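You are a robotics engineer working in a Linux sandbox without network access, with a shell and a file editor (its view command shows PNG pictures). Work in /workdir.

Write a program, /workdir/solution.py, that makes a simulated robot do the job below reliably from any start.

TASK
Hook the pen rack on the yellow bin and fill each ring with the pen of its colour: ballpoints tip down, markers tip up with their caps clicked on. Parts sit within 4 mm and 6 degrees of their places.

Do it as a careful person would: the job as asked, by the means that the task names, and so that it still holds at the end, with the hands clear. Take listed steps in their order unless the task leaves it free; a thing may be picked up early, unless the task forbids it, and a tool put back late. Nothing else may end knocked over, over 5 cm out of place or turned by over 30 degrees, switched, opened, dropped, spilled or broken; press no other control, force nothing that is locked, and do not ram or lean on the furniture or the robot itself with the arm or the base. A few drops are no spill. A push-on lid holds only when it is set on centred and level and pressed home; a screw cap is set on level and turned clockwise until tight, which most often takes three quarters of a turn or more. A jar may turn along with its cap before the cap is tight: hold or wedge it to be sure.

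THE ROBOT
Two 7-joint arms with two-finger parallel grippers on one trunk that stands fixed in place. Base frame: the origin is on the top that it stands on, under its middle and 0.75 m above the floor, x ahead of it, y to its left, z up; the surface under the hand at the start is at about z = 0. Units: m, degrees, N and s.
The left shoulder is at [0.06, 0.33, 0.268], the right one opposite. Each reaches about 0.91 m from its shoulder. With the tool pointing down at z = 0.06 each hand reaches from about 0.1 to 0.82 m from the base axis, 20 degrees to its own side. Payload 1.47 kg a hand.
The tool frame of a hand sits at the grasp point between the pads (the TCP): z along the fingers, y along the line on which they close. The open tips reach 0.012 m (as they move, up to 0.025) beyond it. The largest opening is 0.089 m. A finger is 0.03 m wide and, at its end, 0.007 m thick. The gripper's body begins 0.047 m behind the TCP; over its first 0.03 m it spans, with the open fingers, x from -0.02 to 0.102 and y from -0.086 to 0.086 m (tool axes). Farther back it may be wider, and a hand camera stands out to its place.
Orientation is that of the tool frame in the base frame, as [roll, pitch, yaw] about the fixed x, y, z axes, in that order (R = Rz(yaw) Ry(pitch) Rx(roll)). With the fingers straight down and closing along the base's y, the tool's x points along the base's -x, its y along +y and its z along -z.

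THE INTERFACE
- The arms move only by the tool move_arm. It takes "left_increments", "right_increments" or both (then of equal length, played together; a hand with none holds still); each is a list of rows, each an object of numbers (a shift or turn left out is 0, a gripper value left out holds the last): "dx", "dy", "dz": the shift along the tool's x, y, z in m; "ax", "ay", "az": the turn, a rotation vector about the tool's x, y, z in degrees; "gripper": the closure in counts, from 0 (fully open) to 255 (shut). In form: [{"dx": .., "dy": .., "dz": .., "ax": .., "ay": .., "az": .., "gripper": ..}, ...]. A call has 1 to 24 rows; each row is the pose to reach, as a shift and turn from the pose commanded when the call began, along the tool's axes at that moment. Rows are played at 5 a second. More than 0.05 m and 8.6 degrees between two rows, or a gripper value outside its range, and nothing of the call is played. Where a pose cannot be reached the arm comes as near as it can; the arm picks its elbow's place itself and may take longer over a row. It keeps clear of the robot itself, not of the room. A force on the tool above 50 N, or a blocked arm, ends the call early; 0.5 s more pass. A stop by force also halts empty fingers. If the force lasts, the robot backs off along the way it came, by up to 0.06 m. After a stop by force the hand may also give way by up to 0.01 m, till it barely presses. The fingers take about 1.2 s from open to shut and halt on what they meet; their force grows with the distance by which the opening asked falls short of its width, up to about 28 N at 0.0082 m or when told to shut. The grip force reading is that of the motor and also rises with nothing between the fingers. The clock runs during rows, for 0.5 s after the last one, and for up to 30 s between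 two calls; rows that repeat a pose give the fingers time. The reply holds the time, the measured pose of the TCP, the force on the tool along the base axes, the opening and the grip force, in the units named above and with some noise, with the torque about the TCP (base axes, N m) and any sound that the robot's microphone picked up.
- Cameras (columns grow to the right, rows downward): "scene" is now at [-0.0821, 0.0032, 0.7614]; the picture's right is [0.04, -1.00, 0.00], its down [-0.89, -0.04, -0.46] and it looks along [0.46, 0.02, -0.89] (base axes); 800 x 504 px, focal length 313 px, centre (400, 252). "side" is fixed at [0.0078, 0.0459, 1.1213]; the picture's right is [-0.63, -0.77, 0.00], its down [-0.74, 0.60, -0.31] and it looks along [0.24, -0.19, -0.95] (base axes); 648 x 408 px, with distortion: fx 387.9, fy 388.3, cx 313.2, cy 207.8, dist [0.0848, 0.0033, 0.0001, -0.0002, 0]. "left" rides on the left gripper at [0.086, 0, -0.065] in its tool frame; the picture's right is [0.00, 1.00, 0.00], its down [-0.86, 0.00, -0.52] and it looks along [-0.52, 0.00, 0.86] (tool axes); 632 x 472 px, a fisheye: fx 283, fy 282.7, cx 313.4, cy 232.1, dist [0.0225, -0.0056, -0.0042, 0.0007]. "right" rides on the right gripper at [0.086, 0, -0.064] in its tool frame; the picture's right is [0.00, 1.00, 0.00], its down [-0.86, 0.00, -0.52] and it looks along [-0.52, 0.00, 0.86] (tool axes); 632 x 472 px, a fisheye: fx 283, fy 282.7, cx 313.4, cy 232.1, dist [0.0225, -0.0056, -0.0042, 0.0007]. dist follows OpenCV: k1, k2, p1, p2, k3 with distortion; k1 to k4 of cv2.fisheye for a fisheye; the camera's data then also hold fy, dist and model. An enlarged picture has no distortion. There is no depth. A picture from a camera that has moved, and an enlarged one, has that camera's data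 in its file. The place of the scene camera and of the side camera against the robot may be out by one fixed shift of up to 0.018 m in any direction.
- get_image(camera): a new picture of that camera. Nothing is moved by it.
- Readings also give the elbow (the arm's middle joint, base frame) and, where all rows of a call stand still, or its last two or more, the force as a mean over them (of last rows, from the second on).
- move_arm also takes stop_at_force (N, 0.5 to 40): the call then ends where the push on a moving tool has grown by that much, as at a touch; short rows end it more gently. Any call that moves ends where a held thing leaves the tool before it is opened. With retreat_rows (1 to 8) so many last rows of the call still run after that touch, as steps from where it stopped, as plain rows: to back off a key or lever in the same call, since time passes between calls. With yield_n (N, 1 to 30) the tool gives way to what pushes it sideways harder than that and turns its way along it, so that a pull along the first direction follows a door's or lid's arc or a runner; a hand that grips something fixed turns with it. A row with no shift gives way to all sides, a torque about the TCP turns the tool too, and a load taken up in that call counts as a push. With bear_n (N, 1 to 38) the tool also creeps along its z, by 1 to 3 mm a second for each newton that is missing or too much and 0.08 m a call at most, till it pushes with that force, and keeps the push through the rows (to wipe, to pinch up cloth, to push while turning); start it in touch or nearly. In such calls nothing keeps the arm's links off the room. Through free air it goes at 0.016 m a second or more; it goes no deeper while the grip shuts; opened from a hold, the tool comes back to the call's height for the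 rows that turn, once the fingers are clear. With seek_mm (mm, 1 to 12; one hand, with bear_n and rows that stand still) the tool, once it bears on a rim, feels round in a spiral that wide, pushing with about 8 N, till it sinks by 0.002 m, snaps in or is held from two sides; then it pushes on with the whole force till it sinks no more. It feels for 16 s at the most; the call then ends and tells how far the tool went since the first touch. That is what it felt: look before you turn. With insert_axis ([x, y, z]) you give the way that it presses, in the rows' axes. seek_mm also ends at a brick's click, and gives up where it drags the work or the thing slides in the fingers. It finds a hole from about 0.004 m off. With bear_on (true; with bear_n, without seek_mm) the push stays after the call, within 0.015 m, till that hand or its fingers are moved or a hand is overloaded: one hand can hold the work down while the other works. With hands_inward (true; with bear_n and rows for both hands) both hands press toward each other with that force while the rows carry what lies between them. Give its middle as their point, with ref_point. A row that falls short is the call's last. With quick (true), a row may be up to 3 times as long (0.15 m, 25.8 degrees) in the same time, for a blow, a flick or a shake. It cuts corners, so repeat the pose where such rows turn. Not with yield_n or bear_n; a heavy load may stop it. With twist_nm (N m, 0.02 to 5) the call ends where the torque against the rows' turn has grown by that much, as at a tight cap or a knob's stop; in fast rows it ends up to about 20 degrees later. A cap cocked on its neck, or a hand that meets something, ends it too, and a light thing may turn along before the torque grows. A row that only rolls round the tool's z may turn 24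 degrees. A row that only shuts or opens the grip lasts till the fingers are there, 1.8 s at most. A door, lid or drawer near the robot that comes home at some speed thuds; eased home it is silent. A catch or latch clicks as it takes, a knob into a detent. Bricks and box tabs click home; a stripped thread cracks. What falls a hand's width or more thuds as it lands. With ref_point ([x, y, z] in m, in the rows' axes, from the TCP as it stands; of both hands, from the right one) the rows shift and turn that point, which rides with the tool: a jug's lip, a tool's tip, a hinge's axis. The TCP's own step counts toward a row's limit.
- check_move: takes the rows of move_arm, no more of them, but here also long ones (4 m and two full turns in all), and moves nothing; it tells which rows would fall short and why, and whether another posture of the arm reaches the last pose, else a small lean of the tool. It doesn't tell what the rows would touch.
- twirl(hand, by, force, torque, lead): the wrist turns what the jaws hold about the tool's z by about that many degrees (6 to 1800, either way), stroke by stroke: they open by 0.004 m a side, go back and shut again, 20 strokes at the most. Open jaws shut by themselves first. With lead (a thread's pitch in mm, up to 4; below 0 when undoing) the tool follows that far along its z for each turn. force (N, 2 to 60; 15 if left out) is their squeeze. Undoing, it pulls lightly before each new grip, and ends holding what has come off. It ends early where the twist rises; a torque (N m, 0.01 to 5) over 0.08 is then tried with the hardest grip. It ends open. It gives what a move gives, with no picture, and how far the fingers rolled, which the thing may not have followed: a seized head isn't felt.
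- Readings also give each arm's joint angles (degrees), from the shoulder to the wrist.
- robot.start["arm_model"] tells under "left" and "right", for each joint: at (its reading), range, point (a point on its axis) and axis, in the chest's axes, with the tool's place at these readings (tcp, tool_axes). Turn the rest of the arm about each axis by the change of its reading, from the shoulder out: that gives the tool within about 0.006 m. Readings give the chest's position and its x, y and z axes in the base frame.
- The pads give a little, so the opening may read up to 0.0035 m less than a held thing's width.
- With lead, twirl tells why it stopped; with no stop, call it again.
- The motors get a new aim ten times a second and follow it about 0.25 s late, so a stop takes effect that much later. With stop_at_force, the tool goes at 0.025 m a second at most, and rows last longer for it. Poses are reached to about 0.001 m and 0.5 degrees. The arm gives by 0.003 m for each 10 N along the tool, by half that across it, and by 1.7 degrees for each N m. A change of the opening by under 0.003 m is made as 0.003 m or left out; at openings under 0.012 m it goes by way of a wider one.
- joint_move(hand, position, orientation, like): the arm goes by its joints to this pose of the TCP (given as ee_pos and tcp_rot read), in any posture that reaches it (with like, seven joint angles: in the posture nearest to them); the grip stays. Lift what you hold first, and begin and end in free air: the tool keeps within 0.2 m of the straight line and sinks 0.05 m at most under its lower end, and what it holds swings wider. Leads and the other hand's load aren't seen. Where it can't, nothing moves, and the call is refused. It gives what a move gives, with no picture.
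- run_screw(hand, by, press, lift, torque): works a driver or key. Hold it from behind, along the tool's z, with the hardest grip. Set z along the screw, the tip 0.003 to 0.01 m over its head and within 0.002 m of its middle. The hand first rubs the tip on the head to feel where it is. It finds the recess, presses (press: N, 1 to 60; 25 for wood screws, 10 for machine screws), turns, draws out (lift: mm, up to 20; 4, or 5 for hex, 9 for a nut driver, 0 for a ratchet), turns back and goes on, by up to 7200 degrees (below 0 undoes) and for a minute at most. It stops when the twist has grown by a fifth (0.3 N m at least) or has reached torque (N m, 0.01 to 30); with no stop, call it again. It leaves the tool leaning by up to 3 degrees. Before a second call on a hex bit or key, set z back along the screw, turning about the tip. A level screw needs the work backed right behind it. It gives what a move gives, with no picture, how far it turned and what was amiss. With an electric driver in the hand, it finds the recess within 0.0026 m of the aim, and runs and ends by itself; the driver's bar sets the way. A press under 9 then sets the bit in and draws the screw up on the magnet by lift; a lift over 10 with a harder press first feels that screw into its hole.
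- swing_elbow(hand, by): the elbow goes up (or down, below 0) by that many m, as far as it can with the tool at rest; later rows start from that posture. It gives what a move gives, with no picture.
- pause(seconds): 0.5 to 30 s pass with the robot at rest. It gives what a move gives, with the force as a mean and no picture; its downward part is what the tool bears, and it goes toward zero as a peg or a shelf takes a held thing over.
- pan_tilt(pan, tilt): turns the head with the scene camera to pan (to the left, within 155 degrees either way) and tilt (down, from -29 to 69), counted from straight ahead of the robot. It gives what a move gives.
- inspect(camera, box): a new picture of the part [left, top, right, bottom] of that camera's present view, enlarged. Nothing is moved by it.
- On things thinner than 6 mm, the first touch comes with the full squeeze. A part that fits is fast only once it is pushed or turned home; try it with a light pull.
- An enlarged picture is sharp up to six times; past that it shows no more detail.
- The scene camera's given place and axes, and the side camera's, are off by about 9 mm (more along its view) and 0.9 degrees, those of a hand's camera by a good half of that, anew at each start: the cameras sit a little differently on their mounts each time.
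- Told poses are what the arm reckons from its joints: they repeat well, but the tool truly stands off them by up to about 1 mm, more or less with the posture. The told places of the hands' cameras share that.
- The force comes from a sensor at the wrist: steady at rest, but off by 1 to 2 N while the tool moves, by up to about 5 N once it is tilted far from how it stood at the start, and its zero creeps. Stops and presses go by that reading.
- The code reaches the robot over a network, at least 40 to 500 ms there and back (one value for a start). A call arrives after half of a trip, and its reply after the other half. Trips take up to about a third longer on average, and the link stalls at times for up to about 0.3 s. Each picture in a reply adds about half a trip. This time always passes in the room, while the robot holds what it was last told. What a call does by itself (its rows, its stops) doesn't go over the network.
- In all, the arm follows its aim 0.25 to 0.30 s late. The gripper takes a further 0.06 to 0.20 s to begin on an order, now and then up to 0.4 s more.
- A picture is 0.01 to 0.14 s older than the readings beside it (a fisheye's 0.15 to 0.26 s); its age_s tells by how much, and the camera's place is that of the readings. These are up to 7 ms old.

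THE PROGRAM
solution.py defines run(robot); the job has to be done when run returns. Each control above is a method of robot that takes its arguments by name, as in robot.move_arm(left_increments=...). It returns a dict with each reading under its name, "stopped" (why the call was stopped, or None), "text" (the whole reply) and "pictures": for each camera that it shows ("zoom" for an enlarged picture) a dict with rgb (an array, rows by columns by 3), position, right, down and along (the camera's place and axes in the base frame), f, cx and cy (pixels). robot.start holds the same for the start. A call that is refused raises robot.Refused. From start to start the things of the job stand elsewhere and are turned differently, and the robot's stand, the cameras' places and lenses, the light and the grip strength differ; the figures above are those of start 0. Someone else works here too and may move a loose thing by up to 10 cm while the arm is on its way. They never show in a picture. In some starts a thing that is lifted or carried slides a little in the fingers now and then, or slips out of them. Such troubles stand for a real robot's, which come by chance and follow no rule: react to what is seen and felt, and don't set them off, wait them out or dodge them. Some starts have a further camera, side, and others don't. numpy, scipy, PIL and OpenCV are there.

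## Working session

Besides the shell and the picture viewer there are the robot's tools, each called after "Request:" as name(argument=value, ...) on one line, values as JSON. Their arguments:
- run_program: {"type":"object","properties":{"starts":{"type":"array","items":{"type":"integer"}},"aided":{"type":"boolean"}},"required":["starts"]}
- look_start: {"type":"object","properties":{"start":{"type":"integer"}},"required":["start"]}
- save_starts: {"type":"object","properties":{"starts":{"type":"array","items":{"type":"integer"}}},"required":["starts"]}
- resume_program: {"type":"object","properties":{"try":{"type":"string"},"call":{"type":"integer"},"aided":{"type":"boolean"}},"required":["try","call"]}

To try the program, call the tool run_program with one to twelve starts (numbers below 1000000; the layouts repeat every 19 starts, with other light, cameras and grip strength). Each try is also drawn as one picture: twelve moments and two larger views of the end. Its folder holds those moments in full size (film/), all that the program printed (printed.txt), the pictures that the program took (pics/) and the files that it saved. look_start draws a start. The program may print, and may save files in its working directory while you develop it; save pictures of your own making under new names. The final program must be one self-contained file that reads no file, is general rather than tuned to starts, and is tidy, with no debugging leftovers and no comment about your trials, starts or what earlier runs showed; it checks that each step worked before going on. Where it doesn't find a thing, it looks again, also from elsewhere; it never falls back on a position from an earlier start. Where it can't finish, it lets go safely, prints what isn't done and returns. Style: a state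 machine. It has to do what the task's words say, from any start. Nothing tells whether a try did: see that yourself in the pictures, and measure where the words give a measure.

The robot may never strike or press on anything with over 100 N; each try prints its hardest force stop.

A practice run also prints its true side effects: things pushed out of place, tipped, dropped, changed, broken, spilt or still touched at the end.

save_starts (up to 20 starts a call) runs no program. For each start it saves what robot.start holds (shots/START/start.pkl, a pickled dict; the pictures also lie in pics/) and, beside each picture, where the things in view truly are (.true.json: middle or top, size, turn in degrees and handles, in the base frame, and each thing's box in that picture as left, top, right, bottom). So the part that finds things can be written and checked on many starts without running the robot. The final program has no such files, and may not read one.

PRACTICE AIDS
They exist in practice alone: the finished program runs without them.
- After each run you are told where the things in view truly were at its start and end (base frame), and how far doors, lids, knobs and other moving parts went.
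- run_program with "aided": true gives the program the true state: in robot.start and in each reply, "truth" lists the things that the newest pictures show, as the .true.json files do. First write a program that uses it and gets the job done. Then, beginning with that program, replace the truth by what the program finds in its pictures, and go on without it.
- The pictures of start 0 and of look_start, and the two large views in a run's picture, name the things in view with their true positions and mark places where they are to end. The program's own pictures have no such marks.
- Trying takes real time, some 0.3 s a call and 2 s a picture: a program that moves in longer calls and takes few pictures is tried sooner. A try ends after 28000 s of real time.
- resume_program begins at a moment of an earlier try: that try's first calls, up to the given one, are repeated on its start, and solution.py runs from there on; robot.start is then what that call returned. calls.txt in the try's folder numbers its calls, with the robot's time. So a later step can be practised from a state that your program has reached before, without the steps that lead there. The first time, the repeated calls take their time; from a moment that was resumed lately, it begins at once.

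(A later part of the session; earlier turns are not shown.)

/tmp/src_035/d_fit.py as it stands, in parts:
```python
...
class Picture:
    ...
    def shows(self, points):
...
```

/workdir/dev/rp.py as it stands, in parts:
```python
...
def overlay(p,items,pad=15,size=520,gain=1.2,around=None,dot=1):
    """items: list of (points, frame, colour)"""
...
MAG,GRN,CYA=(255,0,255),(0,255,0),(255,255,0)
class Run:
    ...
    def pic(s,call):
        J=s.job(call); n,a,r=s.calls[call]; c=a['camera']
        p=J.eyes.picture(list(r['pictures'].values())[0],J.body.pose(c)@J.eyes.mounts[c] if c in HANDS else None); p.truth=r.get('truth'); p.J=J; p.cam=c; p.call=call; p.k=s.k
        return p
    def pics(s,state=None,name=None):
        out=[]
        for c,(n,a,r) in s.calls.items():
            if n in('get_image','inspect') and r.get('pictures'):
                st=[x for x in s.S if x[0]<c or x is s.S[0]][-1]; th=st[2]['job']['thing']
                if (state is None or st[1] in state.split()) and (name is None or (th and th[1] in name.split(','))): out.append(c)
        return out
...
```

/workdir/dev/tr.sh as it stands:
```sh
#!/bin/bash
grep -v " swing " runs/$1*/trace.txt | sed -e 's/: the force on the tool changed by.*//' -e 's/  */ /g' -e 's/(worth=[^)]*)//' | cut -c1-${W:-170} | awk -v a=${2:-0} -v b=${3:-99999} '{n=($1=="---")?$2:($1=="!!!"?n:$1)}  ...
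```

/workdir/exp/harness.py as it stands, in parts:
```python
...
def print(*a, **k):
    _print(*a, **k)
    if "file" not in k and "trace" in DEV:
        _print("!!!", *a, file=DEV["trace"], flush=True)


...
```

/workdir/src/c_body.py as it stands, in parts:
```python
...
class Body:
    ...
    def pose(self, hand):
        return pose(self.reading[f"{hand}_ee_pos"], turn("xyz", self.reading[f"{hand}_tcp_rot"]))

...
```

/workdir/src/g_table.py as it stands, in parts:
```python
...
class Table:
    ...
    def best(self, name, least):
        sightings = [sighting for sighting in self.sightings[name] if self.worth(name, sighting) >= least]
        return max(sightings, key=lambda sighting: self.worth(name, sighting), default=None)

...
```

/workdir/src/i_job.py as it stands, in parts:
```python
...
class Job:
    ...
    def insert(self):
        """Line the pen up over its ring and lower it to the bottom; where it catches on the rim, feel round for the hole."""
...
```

Request:
run_program(starts=[228,231,232,233,236,238,239,245], aided=true)

```text
start 228: the program ran to its end; ended at 1293 s after 686 calls; force stops 0; side effects: none; picture: runs/037_start228/film.png
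truly, at the start (base frame, m): pen rack middle [0.449, 0.111, 0.038], turned 84.0 degrees; permanent marker middle [0.185, 0.036, 0.009], turned 26.0 degrees; chart marker middle [0.152, -0.252, 0.008], turned 171.0 degrees; chart marker middle [0.224, -0.33, 0.008], turned -180.0 degrees; chart marker middle [0.107, 0.198, 0.009], turned -60.0 degrees; ballpoint pen middle [0.241, 0.26, 0.005], turned 179.0 degrees; ballpoint pen middle [0.141, -0.138, 0.005], turned -170.0 degrees; ballpoint pen middle [0.425, 0.26, 0.005], turned -78.0 degrees; ballpoint pen middle [0.212, -0.132, 0.005], turned -7.0 degrees; marker cap middle [0.376, -0.292, 0.021], turned 84.0 degrees; marker cap middle [0.404, -0.363, 0.021], turned -79.0 degrees; jack carrier middle [0.36, -0.5, 0.023], turned -90.0 degrees; video module middle [0.36, -0.57, 0.023], turned -90.0 degrees; mains module middle [0.36, -0.43, 0.023], turned -90.0 degrees; fuse module middle [0.28, -0.5, 0.023], turned -90.0 degrees; jack carrier middle [0.28, -0.43, 0.023], turned -90.0 degrees
truly, at the end (base frame, m): pen rack middle [0.363, -0.067, 0.106], turned -90.0 degrees; permanent marker middle [0.31, -0.046, 0.14], turned -53.0 degrees; chart marker middle [0.345, -0.046, 0.14], turned 108.0 degrees; chart marker middle [0.381, -0.045, 0.14], turned 90.0 degrees; chart marker middle [0.416, -0.045, 0.14], turned 103.0 degrees; ballpoint pen middle [0.315, -0.107, 0.137], turned 144.0 degrees; ballpoint pen middle [0.349, -0.104, 0.137], turned 105.0 degrees; ballpoint pen middle [0.381, -0.103, 0.137], turned 105.0 degrees; ballpoint pen middle [0.417, -0.11, 0.137], turned 76.0 degrees; marker cap middle [0.418, -0.191, 0.014], turned 42.0 degrees; marker cap middle [0.381, -0.045, 0.194], turned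 -9.0 degrees
truly, parts that move: clear pen button slides from 0 (shut) to 5 (open) mm: -0 at the start, -0 to -0 on the way, -0 at the end; white pen button slides from 0 (shut) to 5 (open) mm: -0 at the start, -0 to -0 on the way, -0 at the end; blue pen button slides from 0 (shut) to 5 (open) mm: -0 at the start, -0 to -0 on the way, -0 at the end; cable box lid turns from 0 (shut) to 105 (open) degrees: -0 at the start, -0 to -0 on the way, -0 at the end; red pen button slides from 0 (shut) to 5 (open) mm: -0 at the start, -0 to -0 on the way, -0 at the end
orange cap: dropped on purpose
purple cap: dropped on purpose
orange cap: the fingers came down on something
orange cap: the right hand stopped 6 mm and 0 degrees short
Not done: orange cap.
sim 1293 s, real 1742 s, calls 686

start 231: the program ran to its end; ended at 985 s after 496 calls; force stops 0; side effects: none; picture: runs/037_start231/film.png
truly, at the start (base frame, m): pen rack middle [0.454, 0.133, 0.038], turned -102.0 degrees; permanent marker middle [0.248, 0.108, 0.009], turned 6.0 degrees; chart marker middle [0.196, -0.233, 0.008], turned 172.0 degrees; chart marker middle [0.26, -0.298, 0.008], turned 178.0 degrees; chart marker middle [0.17, 0.228, 0.009], turned -80.0 degrees; ballpoint pen middle [0.298, 0.201, 0.005], turned -172.0 degrees; ballpoint pen middle [0.187, -0.046, 0.005], turned 176.0 degrees; ballpoint pen middle [0.427, 0.291, 0.005], turned -88.0 degrees; ballpoint pen middle [0.244, -0.109, 0.005], turned 2.0 degrees; marker cap middle [0.413, -0.281, 0.021], turned -5.0 degrees; marker cap middle [0.347, -0.246, 0.021], turned 115.0 degrees; parts bin middle [0.381, -0.086, 0.055], turned -89.0 degrees; mains module middle [0.41, -0.38, 0.023], turned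 -90.0 degrees; jack carrier middle [0.33, -0.38, 0.023], turned -90.0 degrees; marker cap middle [0.254, 0.054, 0.01], turned 6.0 degrees; clear pen button middle [0.247, -0.18, 0.005], slid to -0.0 (shut 0.0, open 0.005)
truly, at the end (base frame, m): pen rack middle [0.38, -0.016, 0.106], turned -89.0 degrees; permanent marker middle [0.327, 0.004, 0.14], turned 92.0 degrees; chart marker middle [0.361, 0.004, 0.14], turned 105.0 degrees; chart marker middle [0.396, 0.004, 0.14], turned 91.0 degrees; chart marker middle [0.433, 0.006, 0.14], turned -99.0 degrees; ballpoint pen middle [0.331, -0.056, 0.137], turned 106.0 degrees; ballpoint pen middle [0.366, -0.056, 0.137], turned 105.0 degrees; ballpoint pen middle [0.401, -0.055, 0.137], turned 107.0 degrees; ballpoint pen middle [0.436, -0.057, 0.137], turned 100.0 degrees; marker cap middle [0.361, 0.004, 0.194], turned 55.0 degrees; marker cap middle [0.396, 0.004, 0.194], turned -161.0 degrees
truly, parts that move: clear pen button slides from 0 (shut) to 5 (open) mm: -0 at the start, -0 to -0 on the way, -0 at the end; cable box lid turns from 0 (shut) to 105 (open) degrees: -0 at the start, -0 to -0 on the way, -0 at the end; white pen button slides from 0 (shut) to 5 (open) mm: -0 at the start, -0 to -0 on the way, -0 at the end; red pen button slides from 0 (shut) to 5 (open) mm: -0 at the start, -0 to -0 on the way, -0 at the end; blue pen button slides from 0 (shut) to 5 (open) mm: -0 at the start, -0 to -0 on the way, -0 at the end
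black: dropped on purpose
teal: dropped on purpose
The rack is on the bin and all pens are in it.
sim 985 s, real 1184 s, calls 496

start 232: the program ran to its end; ended at 808 s after 493 calls; force stops 0; side effects: none; picture: runs/037_start232/film.png
truly, at the start (base frame, m): pen rack middle [0.448, 0.149, 0.038], turned 117.0 degrees; permanent marker middle [0.242, 0.104, 0.009], turned 17.0 degrees; chart marker middle [0.27, -0.243, 0.008], turned -175.0 degrees; chart marker middle [0.257, -0.285, 0.008], turned -179.0 degrees; chart marker middle [0.204, 0.3, 0.009], turned -91.0 degrees; ballpoint pen middle [0.303, 0.232, 0.005], turned -171.0 degrees; ballpoint pen middle [0.2, -0.078, 0.005], turned -179.0 degrees; ballpoint pen middle [0.456, 0.308, 0.005], turned -87.0 degrees; ballpoint pen middle [0.241, -0.129, 0.005], turned 1.0 degrees; marker cap middle [0.474, -0.267, 0.021], turned 60.0 degrees; marker cap middle [0.488, -0.187, 0.021], turned 7.0 degrees; parts bin middle [0.381, -0.086, 0.055], turned -89.0 degrees; marker cap middle [0.258, 0.052, 0.01], turned 17.0 degrees; clear pen button middle [0.244, -0.199, 0.005], slid to -0.0 (shut 0.0, open 0.005); jack carrier middle [0.33, -0.38, 0.023], turned -90.0 degrees; white pen button middle [0.198, -0.008, 0.005], slid to -0.0 (shut 0.0, open 0.005)
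truly, at the end (base frame, m): pen rack middle [0.382, -0.022, 0.106], turned -90.0 degrees; permanent marker middle [0.329, -0.001, 0.14], turned 60.0 degrees; chart marker middle [0.364, -0.001, 0.14], turned -118.0 degrees; chart marker middle [0.4, -0.001, 0.14], turned 113.0 degrees; chart marker middle [0.435, -0.001, 0.14], turned 83.0 degrees; ballpoint pen middle [0.332, -0.061, 0.137], turned -150.0 degrees; ballpoint pen middle [0.369, -0.06, 0.137], turned 105.0 degrees; ballpoint pen middle [0.4, -0.059, 0.137], turned 107.0 degrees; ballpoint pen middle [0.434, -0.062, 0.137], turned 147.0 degrees; marker cap middle [0.364, -0.001, 0.194], turned 108.0 degrees; marker cap middle [0.4, -0.001, 0.194], turned 36.0 degrees
truly, parts that move: clear pen button slides from 0 (shut) to 5 (open) mm: -0 at the start, -0 to -0 on the way, -0 at the end; white pen button slides from 0 (shut) to 5 (open) mm: -0 at the start, -0 to -0 on the way, -0 at the end; blue pen button slides from 0 (shut) to 5 (open) mm: -0 at the start, -0 to -0 on the way, -0 at the end; cable box lid turns from 0 (shut) to 105 (open) degrees: -0 at the start, -0 to -0 on the way, -0 at the end; red pen button slides from 0 (shut) to 5 (open) mm: -0 at the start, -0 to -0 on the way, -0 at the end
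purple: dropped on purpose
red: dropped on purpose
The rack is on the bin and all pens are in it.
sim 808 s, real 1066 s, calls 493

start 233: the program ran to its end; ended at 147 s after 66 calls; force stops 0; side effects: none; picture: runs/037_start233/film.png
truly, at the start (base frame, m): pen rack middle [0.518, 0.539, 0.038], turned -84.0 degrees; permanent marker middle [0.246, 0.502, 0.009], turned 16.0 degrees; chart marker middle [0.189, 0.199, 0.008], turned 170.0 degrees; chart marker middle [0.206, 0.089, 0.008], turned 179.0 degrees; chart marker middle [0.108, 0.651, 0.009], turned -104.0 degrees; ballpoint pen middle [0.281, 0.69, 0.005], turned 154.0 degrees; ballpoint pen middle [0.211, 0.339, 0.005], turned -176.0 degrees; ballpoint pen middle [0.437, 0.697, 0.005], turned -101.0 degrees; ballpoint pen middle [0.253, 0.309, 0.005], turned -7.0 degrees; marker cap middle [0.361, 0.154, 0.021], turned -79.0 degrees; marker cap middle [0.422, 0.095, 0.021], turned 140.0 degrees; mains module middle [0.41, 0.02, 0.023], turned -90.0 degrees; jack carrier middle [0.41, -0.05, 0.023], turned -90.0 degrees; jack carrier middle [0.33, 0.02, 0.023], turned -90.0 degrees; video module middle [0.41, -0.12, 0.023], turned -90.0 degrees; fuse module middle [0.33, -0.05, 0.023], turned -90.0 degrees
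truly, at the end (base frame, m): pen rack middle [0.469, 0.562, 0.049], turned -92.0 degrees; permanent marker middle [0.246, 0.502, 0.009], turned 16.0 degrees; chart marker middle [0.189, 0.199, 0.008], turned 170.0 degrees; chart marker middle [0.206, 0.089, 0.008], turned 179.0 degrees; chart marker middle [0.108, 0.651, 0.009], turned -104.0 degrees; ballpoint pen middle [0.281, 0.69, 0.005], turned 154.0 degrees; ballpoint pen middle [0.211, 0.339, 0.005], turned -176.0 degrees; ballpoint pen middle [0.437, 0.697, 0.005], turned -101.0 degrees; ballpoint pen middle [0.253, 0.309, 0.005], turned -7.0 degrees; marker cap middle [0.361, 0.154, 0.021], turned -79.0 degrees; marker cap middle [0.422, 0.095, 0.021], turned 140.0 degrees
truly, parts that move: white pen button slides from 0 (shut) to 5 (open) mm: -0 at the start, -0 to -0 on the way, -0 at the end; cable box lid turns from 0 (shut) to 105 (open) degrees: -0 at the start, -0 to -0 on the way, -0 at the end; clear pen button slides from 0 (shut) to 5 (open) mm: -0 at the start, -0 to -0 on the way, -0 at the end; blue pen button slides from 0 (shut) to 5 (open) mm: -0 at the start, -0 to -0 on the way, -0 at the end; red pen button slides from 0 (shut) to 5 (open) mm: -0 at the start, -0 to -0 on the way, -0 at the end
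rack: dropped on purpose
rack: not found
Not done: rack, black, teal, orange, purple, orange cap, purple cap, red, white, blue, clear.
sim 147 s, real 200 s, calls 66

start 236: the program ran to its end; ended at 1158 s after 663 calls; force stops 0; side effects: none; picture: runs/037_start236/film.png
truly, at the start (base frame, m): pen rack middle [0.45, 0.544, 0.038], turned -97.0 degrees; permanent marker middle [0.239, 0.505, 0.009], turned 26.0 degrees; chart marker middle [0.203, 0.175, 0.008], turned 175.0 degrees; chart marker middle [0.277, 0.101, 0.008], turned 129.0 degrees; chart marker middle [0.133, 0.635, 0.009], turned -113.0 degrees; ballpoint pen middle [0.277, 0.667, 0.005], turned 164.0 degrees; ballpoint pen middle [0.191, 0.301, 0.005], turned 165.0 degrees; ballpoint pen middle [0.404, 0.672, 0.005], turned -112.0 degrees; ballpoint pen middle [0.267, 0.337, 0.005], turned 5.0 degrees; marker cap middle [0.311, 0.152, 0.021], turned -150.0 degrees; marker cap middle [0.4, 0.12, 0.021], turned -176.0 degrees; mains module middle [0.41, 0.02, 0.023], turned -90.0 degrees; jack carrier middle [0.33, 0.02, 0.023], turned -90.0 degrees; jack carrier middle [0.41, -0.05, 0.023], turned -90.0 degrees; fuse module middle [0.33, -0.05, 0.023], turned -90.0 degrees; blank module middle [0.25, 0.02, 0.023], turned -90.0 degrees
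truly, at the end (base frame, m): pen rack middle [0.419, 0.385, 0.106], turned -89.0 degrees; permanent marker middle [0.366, 0.405, 0.14], turned 14.0 degrees; chart marker middle [0.4, 0.406, 0.14], turned 106.0 degrees; chart marker middle [0.591, 0.114, 0.009], turned 159.0 degrees; chart marker middle [0.471, 0.407, 0.14], turned -73.0 degrees; ballpoint pen middle [0.368, 0.341, 0.137], turned -104.0 degrees; ballpoint pen middle [0.405, 0.348, 0.137], turned 91.0 degrees; ballpoint pen middle [0.439, 0.348, 0.137], turned 91.0 degrees; ballpoint pen middle [0.473, 0.347, 0.137], turned 79.0 degrees; marker cap middle [0.422, 0.402, 0.122], turned -29.0 degrees; marker cap middle [0.4, 0.12, 0.021], turned -176.0 degrees
truly, parts that move: blue pen button slides from 0 (shut) to 5 (open) mm: -0 at the start, -0 to -0 on the way, -0 at the end; white pen button slides from 0 (shut) to 5 (open) mm: -0 at the start, -0 to -0 on the way, -0 at the end; cable box lid turns from 0 (shut) to 105 (open) degrees: -0 at the start, -0 to -0 on the way, -0 at the end; clear pen button slides from 0 (shut) to 5 (open) mm: -0 at the start, -0 to -0 on the way, -0 at the end; red pen button slides from 0 (shut) to 5 (open) mm: -0 at the start, -0 to -0 on the way, -0 at the end
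purple: dropped on purpose
purple: no hand can get at it
purple: no hand can get at it
purple: no hand can get at it
purple: no hand can get at it
purple: no hand can get at it
orange cap: dropped on purpose
orange cap: not found
red: dropped on purpose
Not done: purple, purple cap, orange cap.
sim 1158 s, real 1568 s, calls 663

start 238: the program ran to its end; ended at 163 s after 81 calls; force stops 0; side effects: none; picture: runs/037_start238/film.png
truly, at the start (base frame, m): pen rack middle [0.384, 0.102, 0.038], turned 106.0 degrees; permanent marker middle [0.184, 0.052, 0.009], turned 19.0 degrees; chart marker middle [0.218, -0.295, 0.008], turned -173.0 degrees; chart marker middle [0.211, -0.345, 0.008], turned 177.0 degrees; chart marker middle [0.068, 0.194, 0.009], turned -132.0 degrees; ballpoint pen middle [0.228, 0.202, 0.005], turned 168.0 degrees; ballpoint pen middle [0.14, -0.194, 0.005], turned 168.0 degrees; ballpoint pen middle [0.358, 0.251, 0.005], turned -64.0 degrees; ballpoint pen middle [0.21, -0.131, 0.005], turned 12.0 degrees; marker cap middle [0.43, -0.324, 0.021], turned -180.0 degrees; marker cap middle [0.337, -0.286, 0.021], turned 93.0 degrees; parts bin middle [0.331, -0.136, 0.055], turned -89.0 degrees; jack carrier middle [0.36, -0.5, 0.023], turned -90.0 degrees; video module middle [0.36, -0.57, 0.023], turned -90.0 degrees; mains module middle [0.36, -0.43, 0.023], turned -90.0 degrees; cable box lid middle [0.456, -0.15, -0.001], turned to -0.0 degrees (shut 0.0, open 105.0)
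truly, at the end (base frame, m): pen rack middle [0.644, 0.057, 0.031], turned -165.0 degrees; permanent marker middle [0.184, 0.052, 0.009], turned 19.0 degrees; chart marker middle [0.218, -0.295, 0.008], turned -173.0 degrees; chart marker middle [0.211, -0.345, 0.008], turned 177.0 degrees; chart marker middle [0.068, 0.194, 0.009], turned -132.0 degrees; ballpoint pen middle [0.228, 0.202, 0.005], turned 168.0 degrees; ballpoint pen middle [0.14, -0.194, 0.005], turned 168.0 degrees; ballpoint pen middle [0.358, 0.251, 0.005], turned -64.0 degrees; ballpoint pen middle [0.21, -0.131, 0.005], turned 12.0 degrees; marker cap middle [0.43, -0.324, 0.021], turned -180.0 degrees; marker cap middle [0.337, -0.286, 0.021], turned 93.0 degrees
truly, parts that move: cable box lid turns from 0 (shut) to 105 (open) degrees: -0 at the start, -0 to -0 on the way, -0 at the end; clear pen button slides from 0 (shut) to 5 (open) mm: -0 at the start, -0 to -0 on the way, -0 at the end; white pen button slides from 0 (shut) to 5 (open) mm: -0 at the start, -0 to -0 on the way, -0 at the end; blue pen button slides from 0 (shut) to 5 (open) mm: -0 at the start, -0 to -0 on the way, -0 at the end; red pen button slides from 0 (shut) to 5 (open) mm: -0 at the start, -0 to -0 on the way, -0 at the end
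rack: the right arm was stopped on its way
rack: not found
Not done: rack, black, teal, orange, purple, orange cap, purple cap, red, white, blue, clear.
sim 162 s, real 222 s, calls 81

start 239: the program ran to its end; ended at 169 s after 89 calls; force stops 0; side effects: none; picture: runs/037_start239/film.png
truly, at the start (base frame, m): pen rack middle [0.493, 0.159, 0.038], turned -77.0 degrees; permanent marker middle [0.235, 0.093, 0.009], turned 25.0 degrees; chart marker middle [0.213, -0.235, 0.008], turned -174.0 degrees; chart marker middle [0.225, -0.295, 0.008], turned -106.0 degrees; chart marker middle [0.157, 0.24, 0.009], turned -120.0 degrees; ballpoint pen middle [0.281, 0.273, 0.005], turned 150.0 degrees; ballpoint pen middle [0.193, -0.057, 0.005], turned -172.0 degrees; ballpoint pen middle [0.423, 0.265, 0.005], turned -94.0 degrees; ballpoint pen middle [0.265, -0.08, 0.005], turned 5.0 degrees; marker cap middle [0.45, -0.293, 0.021], turned -55.0 degrees; marker cap middle [0.509, -0.076, 0.021], turned 99.0 degrees; parts bin middle [0.381, -0.086, 0.055], turned -89.0 degrees; marker cap middle [0.258, 0.044, 0.01], turned 25.0 degrees; clear pen button middle [0.272, -0.15, 0.005], slid to -0.0 (shut 0.0, open 0.005); blue pen button middle [0.353, 0.269, 0.005], slid to -0.0 (shut 0.0, open 0.005); white pen button middle [0.183, 0.012, 0.005], slid to -0.0 (shut 0.0, open 0.005)
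truly, at the end (base frame, m): pen rack middle [0.524, 0.034, 0.056], turned -117.0 degrees; permanent marker middle [0.235, 0.093, 0.009], turned 25.0 degrees; chart marker middle [0.213, -0.235, 0.008], turned -174.0 degrees; chart marker middle [0.225, -0.295, 0.008], turned -106.0 degrees; chart marker middle [0.157, 0.24, 0.009], turned -120.0 degrees; ballpoint pen middle [0.281, 0.273, 0.005], turned 150.0 degrees; ballpoint pen middle [0.193, -0.057, 0.005], turned -172.0 degrees; ballpoint pen middle [0.423, 0.265, 0.005], turned -94.0 degrees; ballpoint pen middle [0.265, -0.08, 0.005], turned 5.0 degrees; marker cap middle [0.45, -0.293, 0.021], turned -55.0 degrees; marker cap middle [0.509, -0.076, 0.021], turned 99.0 degrees
truly, parts that move: clear pen button slides from 0 (shut) to 5 (open) mm: -0 at the start, -0 to -0 on the way, -0 at the end; blue pen button slides from 0 (shut) to 5 (open) mm: -0 at the start, -0 to -0 on the way, -0 at the end; white pen button slides from 0 (shut) to 5 (open) mm: -0 at the start, -0 to -0 on the way, -0 at the end; cable box lid turns from 0 (shut) to 105 (open) degrees: -0 at the start, -0 to -0 on the way, -0 at the end; red pen button slides from 0 (shut) to 5 (open) mm: -0 at the start, -0 to -0 on the way, -0 at the end
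rack: dropped on purpose
rack: not found
Not done: rack, black, teal, orange, purple, orange cap, purple cap, red, white, blue, clear.
sim 169 s, real 231 s, calls 89

start 245: the program ran to its end; ended at 1141 s after 659 calls; force stops 0; side effects: none; picture: runs/037_start245/film.png
truly, at the start (base frame, m): pen rack middle [0.449, -0.038, 0.038], turned 145.0 degrees; permanent marker middle [0.314, -0.256, 0.009], turned 60.0 degrees; chart marker middle [0.512, -0.519, 0.008], turned -124.0 degrees; chart marker middle [0.585, -0.558, 0.008], turned -137.0 degrees; chart marker middle [0.121, -0.232, 0.009], turned -45.0 degrees; ballpoint pen middle [0.226, -0.097, 0.005], turned -134.0 degrees; ballpoint pen middle [0.402, -0.422, 0.005], turned -129.0 degrees; ballpoint pen middle [0.315, -0.025, 0.005], turned -36.0 degrees; ballpoint pen middle [0.452, -0.382, 0.005], turned 43.0 degrees; marker cap middle [0.731, -0.387, 0.021], turned 139.0 degrees; marker cap middle [0.71, -0.347, 0.021], turned 90.0 degrees; red pen button middle [0.175, -0.049, 0.005], slid to -0.0 (shut 0.0, open 0.005); marker cap middle [0.361, -0.284, 0.01], turned 60.0 degrees
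truly, at the end (base frame, m): pen rack middle [0.502, -0.259, 0.11], turned -44.0 degrees; permanent marker middle [0.452, -0.284, 0.145], turned 44.0 degrees; chart marker middle [0.478, -0.259, 0.145], turned -86.0 degrees; chart marker middle [0.502, -0.233, 0.145], turned -65.0 degrees; chart marker middle [0.527, -0.209, 0.145], turned 0.0 degrees; ballpoint pen middle [0.499, -0.326, 0.138], turned 78.0 degrees; ballpoint pen middle [0.522, -0.298, 0.138], turned 106.0 degrees; ballpoint pen middle [0.545, -0.274, 0.138], turned 136.0 degrees; ballpoint pen middle [0.571, -0.249, 0.138], turned 136.0 degrees; marker cap middle [0.48, -0.262, 0.199], turned 111.0 degrees; marker cap middle [0.59, -0.316, 0.014], turned -36.0 degrees
truly, parts that move: red pen button slides from 0 (shut) to 5 (open) mm: -0 at the start, -0 to -0 on the way, -0 at the end; blue pen button slides from 0 (shut) to 5 (open) mm: -0 at the start, -0 to -0 on the way, -0 at the end; cable box lid turns from 0 (shut) to 105 (open) degrees: -0 at the start, -0 to -0 on the way, -0 at the end; white pen button slides from 0 (shut) to 5 (open) mm: -0 at the start, -0 to -0 on the way, -0 at the end; clear pen button slides from 0 (shut) to 5 (open) mm: -0 at the start, -0 to -0 on the way, -0 at the end
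rack: the right hand stopped 36 mm and 0 degrees short
rack: dropped on purpose
teal: dropped on purpose
purple cap: dropped on purpose
blue: dropped on purpose
Not done: purple cap.
sim 1141 s, real 1509 s, calls 659
```

```bash
cd /workdir; W=190 dev/tr.sh 037_start238 26 50 | head -40; echo; W=190 dev/tr.sh 037_start245 26 100 | grep -v "route\|--- .* find" | head -70
```

```text
--- 28 t=57 real=102 choose right
--- 28 t=57 real=102 find rack right
--- 28 t=57 real=102 approach rack right
 28 sighting <[380.7 111.4 46. ] rv[ 0. 0. 104.] yaw104.0> 0.9355 (np.float64(0.5002159961358721), 'right', 90)
 28 route 0.0300 1
--- 30 t=64 real=108 examine rack right
 34 rest <[381.6 111.6 46. ] rv[ 0. 0. 105.6] yaw105.6> [0.9453 0.9531 0.9531 0.9557]
 34 match [0.9589] -0.2557
 34 grip (kind=90 opening=0.0215 cost=0) <[ 0. 0. 35.] rv[127.3 127.3 0. ] yaw90.0>
--- 34 t=68 real=117 grasp rack right
--- 37 t=77 real=124 lift rack right
--- 38 t=79 real=127 bring rack right
 38 deliveries [(cost=0.3708 hand=right choice=0) (cost=0.3711 hand=right choice=0) (cost=0.7120 hand=right choice=0)]
 38 route 0.0300 1
 39 stopped stopped (right hand): the held thing left the tool; the commanded pose is now the measured one
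!!! rack: the right arm was stopped on its way
--- 39 t=82 real=130 recover rack right
--- 41 t=85 real=134 relocate rack right
 43 bin <[ 330.1 -139.3 0. ] rv[ 0. 0. -88.7] yaw-88.7> 0.8441
--- 43 t=87 real=139 find rack right
 43 look at [ 0.35 -0.1 0. ]
 43 route 0.0300 1
--- 46 t=92 real=147 find rack right
 46 look at [ 0.45 -0.25 0. ]
 46 route 0.0300 1
--- 49 t=98 real=156 find rack right
 49 look at [0.15 0.15 0. ]
 49 route 0.0300 1

--- 28 t=61 real=110 choose right
--- 28 t=61 real=110 approach rack right
 28 sighting <[438.1 -32.8 46. ] rv[ 0. 0. 144.] yaw144.0> 0.9822 (np.float64(0.44934179408717545), 'right', -90)
--- 30 t=67 real=115 examine rack right
 34 rest <[441.1 -32.3 46. ] rv[ 0. 0. 144.7] yaw144.7> [0.9583 0.9583 0.9557 0.9583]
 34 match [0.9308] -0.2583
 34 grip (kind=-90 opening=0.0215 cost=0) <[ 0. 0. 35.] rv[ 127.3 -127.3 0. ] yaw-90.0>
--- 34 t=72 real=125 grasp rack right
--- 37 t=80 real=131 lift rack right
 38 stopped stopped in row 6 (right hand): the held thing left the tool; the commanded pose is now the measured one
!!! rack: the right hand stopped 36 mm and 0 degrees short
--- 38 t=81 real=133 recover rack right
 40 look at [ 0.5 -0.15 0. ]
--- 43 t=88 real=145 approach rack right
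 43 sighting <[433.1 -28.4 46. ] rv[ 0. 0. 140.] yaw140.0> 0.9482 (np.float64(0.7383661759443404), 'right', 90)
--- 46 t=97 real=153 examine rack right
 50 rest <[430.9 -30.3 46. ] rv[ 0. 0. 141.3] yaw141.3> [0.9818 0.9844 0.9792 0.9818]
 50 match [0.9639] -0.2844
 50 grip (kind=90 opening=0.0215 cost=0) <[ 0. 0. 35.] rv[127.3 127.3 0. ] yaw90.0>
--- 50 t=101 real=162 grasp rack right
--- 53 t=108 real=169 lift rack right
--- 54 t=110 real=171 bring rack right
 54 deliveries [(cost=0.4456 hand=right choice=0) (cost=0.4998 hand=right choice=0) (cost=0.5493 hand=right choice=0)]
 57 DROPPED rack [ 0.4491 -0.0723 0.2475]
!!! rack: dropped on purpose
--- 57 t=116 real=177 recover rack right
 59 look at [ 0.5 -0.2 0. ]
 62 look at [0.35 0.05 0. ]
--- 66 t=129 real=199 approach rack right
 66 sighting <[445.3 -83.5 46. ] rv[ 0. 0. 160.] yaw160.0> 0.8710 (np.float64(5.611581302021226), 'right', 90)
--- 67 t=135 real=203 examine rack right
 71 rest <[442. -86.4 46. ] rv[ 0. 0. 159.5] yaw159.5> [0.9792 0.9844 0.9870 0.9870]
 71 match [0.9864] -0.2870
 71 grip (kind=90 opening=0.0215 cost=0) <[ 0. 0. 35.] rv[127.3 127.3 0. ] yaw90.0>
--- 71 t=139 real=211 grasp rack right
--- 74 t=146 real=218 lift rack right
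--- 75 t=148 real=221 bring rack right
 75 deliveries [(cost=0.5049 hand=right choice=0) (cost=0.5946 hand=right choice=0) (cost=0.6134 hand=right choice=0)]
--- 79 t=158 real=235 hook rack right
 81 hold <[-0.7 -1.1 4.9] rv[ 0.1 0.1 -0.1] yaw-0.1> [0.8770 0.9412 0.9412]
 81 bin <[ 545.9 -287.9 0. ] rv[ 0. 0. -44.4] yaw-44.4> 1.0000
 87 height -0.0015
--- 87 t=170 real=250 let_go rack right
--- 91 t=176 real=256 check rack right
 93 bin <[ 540.6 -281.8 0. ] rv[ 0. 0. -42.9] yaw-42.9> 0.9231
 93 check <[ 4.9 1.8 -1.8] rv[ 0.1 -0. -1.3] yaw-1.3> 0.9219
--- 93 t=177 real=258 choose rack right
--- 93 t=177 real=258 approach black right
 93 sighting <[ 254.4 -221.6 8.8] rv[ 0. 0. -28.] yaw-28.0> 0.9166 (np.float64(1.860532650202071), 'right', 12)
--- 94 t=180 real=261 examine black right
 98 rest <[ 256.1 -223.6 8.8] rv[ 0. 0. -30.1] yaw-30.1> [0.7921 0.7978 0.7921 0.7978 0.5955 0.6067 0.6067 0.6011]
 98 match [0.9921] -0.1178
 98 grip (kind=12 opening=0.0310 cost=0.1785) <[85.1 0. 19.4] rv[179. 0. -18.8] yaw0.0>
--- 98 t=185 real=271 grasp black right
```

```bash
cd /workdir; cat > /tmp/a9.py <<'E'
import sys,glob; sys.path.insert(0,'/workdir/dev')
from rp import *
ims=[]
for name in ('037_start233','037_start238','037_start239'):
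    R=Run(name); best=None
    for c in R.pics(state='find'):
        p=R.pic(c); t=[t for t in p.truth or [] if t['name']=='pen rack']
        if t and p.shows(np.array([t[0]['centre']])).all():
            d=np.linalg.norm(p.eye-t[0]['centre'])
            if best is None or d<best[0]: best=(d,p,t[0])
    d,p,t=best; print(name,p.call,{k:v for k,v in t.items() if k not in('box','handles')})
    pts=np.array(list(itertools.product((-.1,.1),(-.1,.1),(0,))))
    im=overlay(p,[(pts,pose(t['centre']),MAG)],pad=10,size=380); ims.append(cv2.copyMakeBorder(im,0,380-im.shape[0],0,4,0))
cv2.imwrite('/tmp/a.png',np.hstack(ims)[...,::-1])
E
timeout 300 python3 /tmp/a9.py
```

```text
037_start233 54 {'name': 'pen rack', 'centre': [0.469, 0.562, 0.049], 'size': [0.117, 0.166, 0.076], 'yaw': -92.0, 'tilt': 54, 'foot_top_z': [-0.021, 0.118]}
037_start238 64 {'name': 'pen rack', 'centre': [0.644, 0.057, 0.031], 'size': [0.117, 0.166, 0.076], 'yaw': -165.0, 'tilt': 155, 'foot_top_z': [-0.027, 0.09]}
037_start239 47 {'name': 'pen rack', 'centre': [0.524, 0.034, 0.056], 'size': [0.117, 0.166, 0.076], 'yaw': -117.0, 'tilt': 79, 'foot_top_z': [-0.008, 0.121]}
```

View /tmp/a.png

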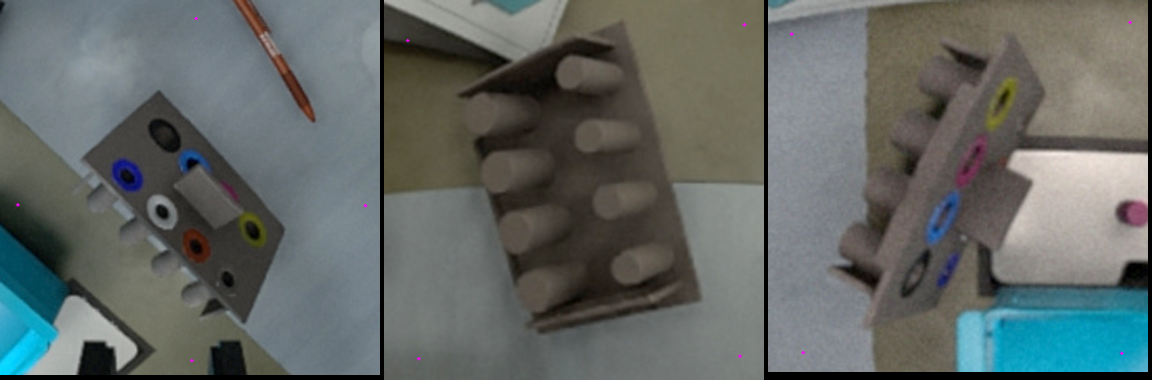

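```bash
cd /workdir; ls; wc -l src/*; ls runs 2>/dev/null | tail -20; cat src/a_head.py src/b_arm.py
```

```text
dev
exp
pics
runs
shots
solution.py
src
start0
    99 src/a_head.py
   117 src/b_arm.py
   300 src/c_body.py
   130 src/d_fit.py
    48 src/e_eyes.py
   252 src/f_things.py
   109 src/g_table.py
   124 src/h_moves.py
   735 src/i_job.py
  1914 total
035_start211
035_start212
035_start213
035_start214
035_start215
035_start216
035_start217
035_start218
035_start222
035_start224
035_start227
036_start213
037_start228
037_start231
037_start232
037_start233
037_start236
037_start238
037_start239
037_start245
"""Hook the pen rack on the yellow bin, stand each pen in the ring of its colour and cap the open markers."""
import copy
import itertools
import math
import time
from collections import Counter, namedtuple

import cv2
import numpy as np
from scipy.ndimage import gaussian_filter, gaussian_filter1d
from scipy.sparse.csgraph import dijkstra
from scipy.spatial import cKDTree
from scipy.spatial.transform import Rotation

HANDS = ("left", "right")
UP = np.array([0.0, 0.0, 1.0])


class Trouble(Exception):
    """A step did not work; the state machine decides how to go on."""


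class Refusal(Trouble):
    """The robot refused a call, and nothing moved."""


class NoWay(Trouble):
    """An arm could not get to where it was wanted; it rests in free air."""


# ---------------------------------------------------------------- geometry

def unit(vector):
    return np.asarray(vector, float) / np.linalg.norm(vector)


def heading(degrees):
    return np.array([math.cos(math.radians(degrees)), math.sin(math.radians(degrees)), 0.0])


def bearing(vector):
    return math.degrees(math.atan2(vector[1], vector[0]))


def wrap(degrees):
    return (degrees + 180) % 360 - 180


def turn(axis, degrees):
    return Rotation.from_euler(axis, degrees, degrees=True).as_matrix()


def roll_pitch_yaw(matrix):
    yaw = bearing(matrix[:3, 0])
    rest = turn("z", -yaw) @ matrix[:3, :3]
    return [math.degrees(math.atan2(-rest[1, 2], rest[1, 1])), math.degrees(math.atan2(-rest[2, 0], rest[0, 0])), yaw]


def pose(position, rotation=np.eye(3)):
    matrix = np.eye(4)
    matrix[:3, :3], matrix[:3, 3] = rotation, position
    return matrix


def level_pose(x, y, z, yaw):
    return pose([x, y, z], turn("z", yaw))


def shifted(matrix, shift):
    return pose(matrix[:3, 3] + shift, matrix[:3, :3])


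def carry(matrix, points):
    """Points given in the frame `matrix`, in the frame around it."""
    return np.asarray(points) @ matrix[:3, :3].T + matrix[:3, 3]


def carry_balls(matrix, balls):
    return np.c_[carry(matrix, balls[:, :3]), balls[:, 3]]


def inverse(matrix):
    return pose(-matrix[:3, :3].T @ matrix[:3, 3], matrix[:3, :3].T)


def gap(one, other):
    """Distance and angle between two poses."""
    angle = Rotation.from_matrix(one[:3, :3].T @ other[:3, :3]).magnitude()
    return np.linalg.norm(one[:3, 3] - other[:3, 3]), math.degrees(angle)


def fingers_down(yaw, lean=0.0):
    """Tool axes with the camera side toward `yaw` and the wrist leant that way by `lean`."""
    return turn("z", yaw) @ turn("y", lean) @ np.diag([1.0, -1.0, -1.0])


def standing(point, azimuth):
    """A frame on the point with its x axis up and its z axis toward the azimuth."""
    return pose(point, turn("z", azimuth + 180) @ turn("y", -90))


# ---------------------------------------------------------------- the arms' shape and kinematics

def row_of_balls(start, end, radius, count):
    return [(*point, radius) for point in np.linspace(start, end, count)]


# Balls (x, y, z, radius) that fill each link of the right arm, from its shoulder, with all joints at zero.
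# The left arm is its mirror image.
LINK_BALLS = {
    0: row_of_balls((0, 0, -0.25), (0, 0, -0.1), 0.068, 5),
    1: [(0, 0, -0.05, 0.052), (0, 0, 0, 0.052), (0, 0.04, 0, 0.052)],
    2: [(0, 0.092, 0, 0.054), (0, 0.1, 0.06, 0.048), (0, 0.07, 0.12, 0.05), (0, 0, 0.14, 0.052), (0, 0, 0.19, 0.048)],
    3: [(0.01, 0, 0.24, 0.048), (0.0525, 0, 0.293, 0.05), (0.0525, -0.04, 0.293, 0.048)],
    4: [(0.0525, -0.08, 0.293, 0.048), (0.015, -0.085, 0.335, 0.042), (-0.02, -0.05, 0.38, 0.044), (-0.025, 0, 0.42, 0.046)],
    5: [(-0.025, 0, 0.47, 0.044), (-0.025, 0.015, 0.52, 0.044), (-0.025, 0.045, 0.575, 0.04), (-0.025, 0.05, 0.6355, 0.046)],
    6: [(-0.025, -0.01, 0.6355, 0.046), (-0.065, -0.005, 0.6355, 0.044), (-0.101, 0, 0.635, 0.046), (-0.101, 0, 0.69, 0.046)],
}
# The gripper's body, its camera and its plug, in tool axes.
PALM_BALLS = ([(0, 0, -0.16, 0.046), (0.093, 0, -0.082, 0.021), (0.07, 0, -0.101, 0.011), (0.05, 0, -0.114, 0.011), (0.003, 0, -0.068, 0.024)]
              + [(x, side * y, z, radius) for side in (-1, 1) for x, y, z, radius in
                 ((0.003, 0.028, -0.068, 0.024), (-0.008, 0.039, -0.058, 0.012), (0.014, 0.039, -0.058, 0.012), (0, 0.02, -0.095, 0.031),
                  (0, 0.011, -0.125, 0.037), (-0.043, 0.008, -0.095, 0.016), (-0.043, 0.008, -0.11, 0.016))])
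# The mast that carries the head, in the base frame.
MAST_BALLS = np.array(row_of_balls((0, 0, 0.04), (-0.125, 0, 0.7), 0.025, 17) + row_of_balls((-0.07, 0, 0.08), (0.06, 0, 0.08), 0.028, 4)
                      + [(0, 0, 0.02, 0.045), (-0.1, 0, 0.77, 0.07)])
FULL_OPENING = 0.0888
CAMERA_MOUNT = pose([0.0864, 0.0, -0.0645], turn("y", -31.12) @ turn("z", 90))


def fingertip_reach(opening):
    """How far the tips stand beyond the TCP: the fingers swing on links."""
    return math.sqrt(0.055 ** 2 - (opening / 2 - 0.009) ** 2) - 0.030


def gripper_balls(opening):
    tip, half = fingertip_reach(opening), opening / 2
    balls = list(PALM_BALLS)
    for side in (-1, 1):
        balls += [(x, side * (half + 0.0035), tip - 0.004, 0.004) for x in (-0.011, 0, 0.011)]
        balls += [(x, side * (half + 0.007), tip - back, 0.008) for x in (-0.008, 0.008) for back in (0.017, 0.033)]
        balls += [(0, side * (half + 0.014), tip - 0.05, 0.014), (0, side * (half + 0.037), tip - 0.067, 0.013)]
    return np.array(balls)


class Chain:
    """One arm's kinematics, for many postures (rows of seven radians) at once."""

    def __init__(self, model, chest):
        self.axes = np.array([unit(axis) for axis in model["axis"]])
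        self.points = np.array(model["point"]) + chest
        self.known_at = np.radians(model["at"])
        self.low, self.high = (np.radians(model["range"]) + np.radians([6, -6])).T
        self.tool_then = pose(np.array(model["tcp"]) + chest, Rotation.from_matrix(np.array(model["tool_axes"]).T).as_matrix())
        self.shoulder = self.points[1]
        self.skew = np.array([np.cross(np.eye(3), axis) for axis in self.axes])
        upright = self.links(np.zeros((1, 7)))[0]
        self.ball_link = np.array([link for link, balls in LINK_BALLS.items() for _ in balls])
        balls = np.array([ball for balls in LINK_BALLS.values() for ball in balls]) * [1, np.sign(self.axes[0, 2]), 1, 1]
        self.ball_radii = balls[:, 3]
        self.ball_points = np.array([carry(inverse(upright[link]), self.shoulder + ball[:3]) for link, ball in zip(self.ball_link, balls)])

    def links(self, postures):
        """How each link has moved since the model's posture: an array of postures x 8 x 4 x 4."""
        angles = (postures - self.known_at)[:, :, None, None]
        spins = np.eye(3) + np.sin(angles) * self.skew + (1 - np.cos(angles)) * (self.skew @ self.skew)
        moves = np.tile(np.eye(4), (len(postures), 8, 1, 1))
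        moves[:, 1:, :3, :3] = spins
        moves[:, 1:, :3, 3] = self.points - np.einsum("njab,jb->nja", spins, self.points)
        for link in range(2, 8):
            moves[:, link] = moves[:, link - 1] @ moves[:, link]
        return moves

    def tool(self, postures):
        return self.links(postures)[:, 7] @ self.tool_then

    def balls(self, postures, tool_balls):
        """Middles (postures x balls x 3) and radii of the arm's balls, followed by those that ride on the tool."""
        moves = self.links(postures)
        own, tools = moves[:, self.ball_link], moves[:, 7] @ self.tool_then
        arm = np.einsum("nsab,sb->nsa", own[:, :, :3, :3], self.ball_points) + own[:, :, :3, 3]
        hand = np.einsum("nab,sb->nsa", tools[:, :3, :3], tool_balls[:, :3]) + tools[:, None, :3, 3]
        return np.concatenate([arm, hand], axis=1), np.r_[self.ball_radii, tool_balls[:, 3]]

    def slopes(self, moves):
        """The tool's shift and (scaled) turn for each joint's turn: postures x 7 x 6."""
        axes = np.einsum("njab,jb->nja", moves[:, :7, :3, :3], self.axes)
        points = np.einsum("njab,jb->nja", moves[:, :7, :3, :3], self.points) + moves[:, :7, :3, 3]
        tcp = (moves[:, 7] @ self.tool_then)[:, None, :3, 3]
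        return np.concatenate([np.cross(axes, tcp - points), 0.25 * axes], axis=2)

    def awkwardness(self, postures):
        """Zero for an easy posture; grows toward a joint's limit or a singular posture."""
        to_limit = np.minimum(postures - self.low, self.high - postures)
        weakest = np.linalg.svd(self.slopes(self.links(postures)), compute_uv=False)[:, -1]
        return (np.maximum(0, 1 - to_limit / 0.35) ** 2).sum(axis=1) + 3 * np.maximum(0, 1 - weakest / 0.07) ** 2

    def solve(self, targets, seeds, rounds=40):
        """Postures near the seeds that put the tool at the targets, and which of them do."""
        postures = np.clip(seeds, self.low, self.high)
        targets = np.broadcast_to(targets, (len(postures), 4, 4))
        solved = np.zeros(len(postures), bool)
        for _ in range(rounds):
            open_rows = np.flatnonzero(~solved)
            if not len(open_rows):
                break
            moves = self.links(postures[open_rows])
            tools, wanted = moves[:, 7] @ self.tool_then, targets[open_rows]
            twist = Rotation.from_matrix(wanted[:, :3, :3] @ tools[:, :3, :3].transpose(0, 2, 1)).as_rotvec()
            miss = np.c_[wanted[:, :3, 3] - tools[:, :3, 3], 0.25 * twist]
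            solved[open_rows] = np.linalg.norm(miss, axis=1) < 5e-4
            slopes = self.slopes(moves)
            step = (slopes @ np.linalg.solve(slopes.transpose(0, 2, 1) @ slopes + 4e-4 * np.eye(6), miss[:, :, None]))[:, :, 0]
            step /= np.maximum(1, np.abs(step).max(axis=1, keepdims=True) / 0.5)
            postures[open_rows] = np.clip(postures[open_rows] + step, self.low, self.high)
        return postures, solved
```

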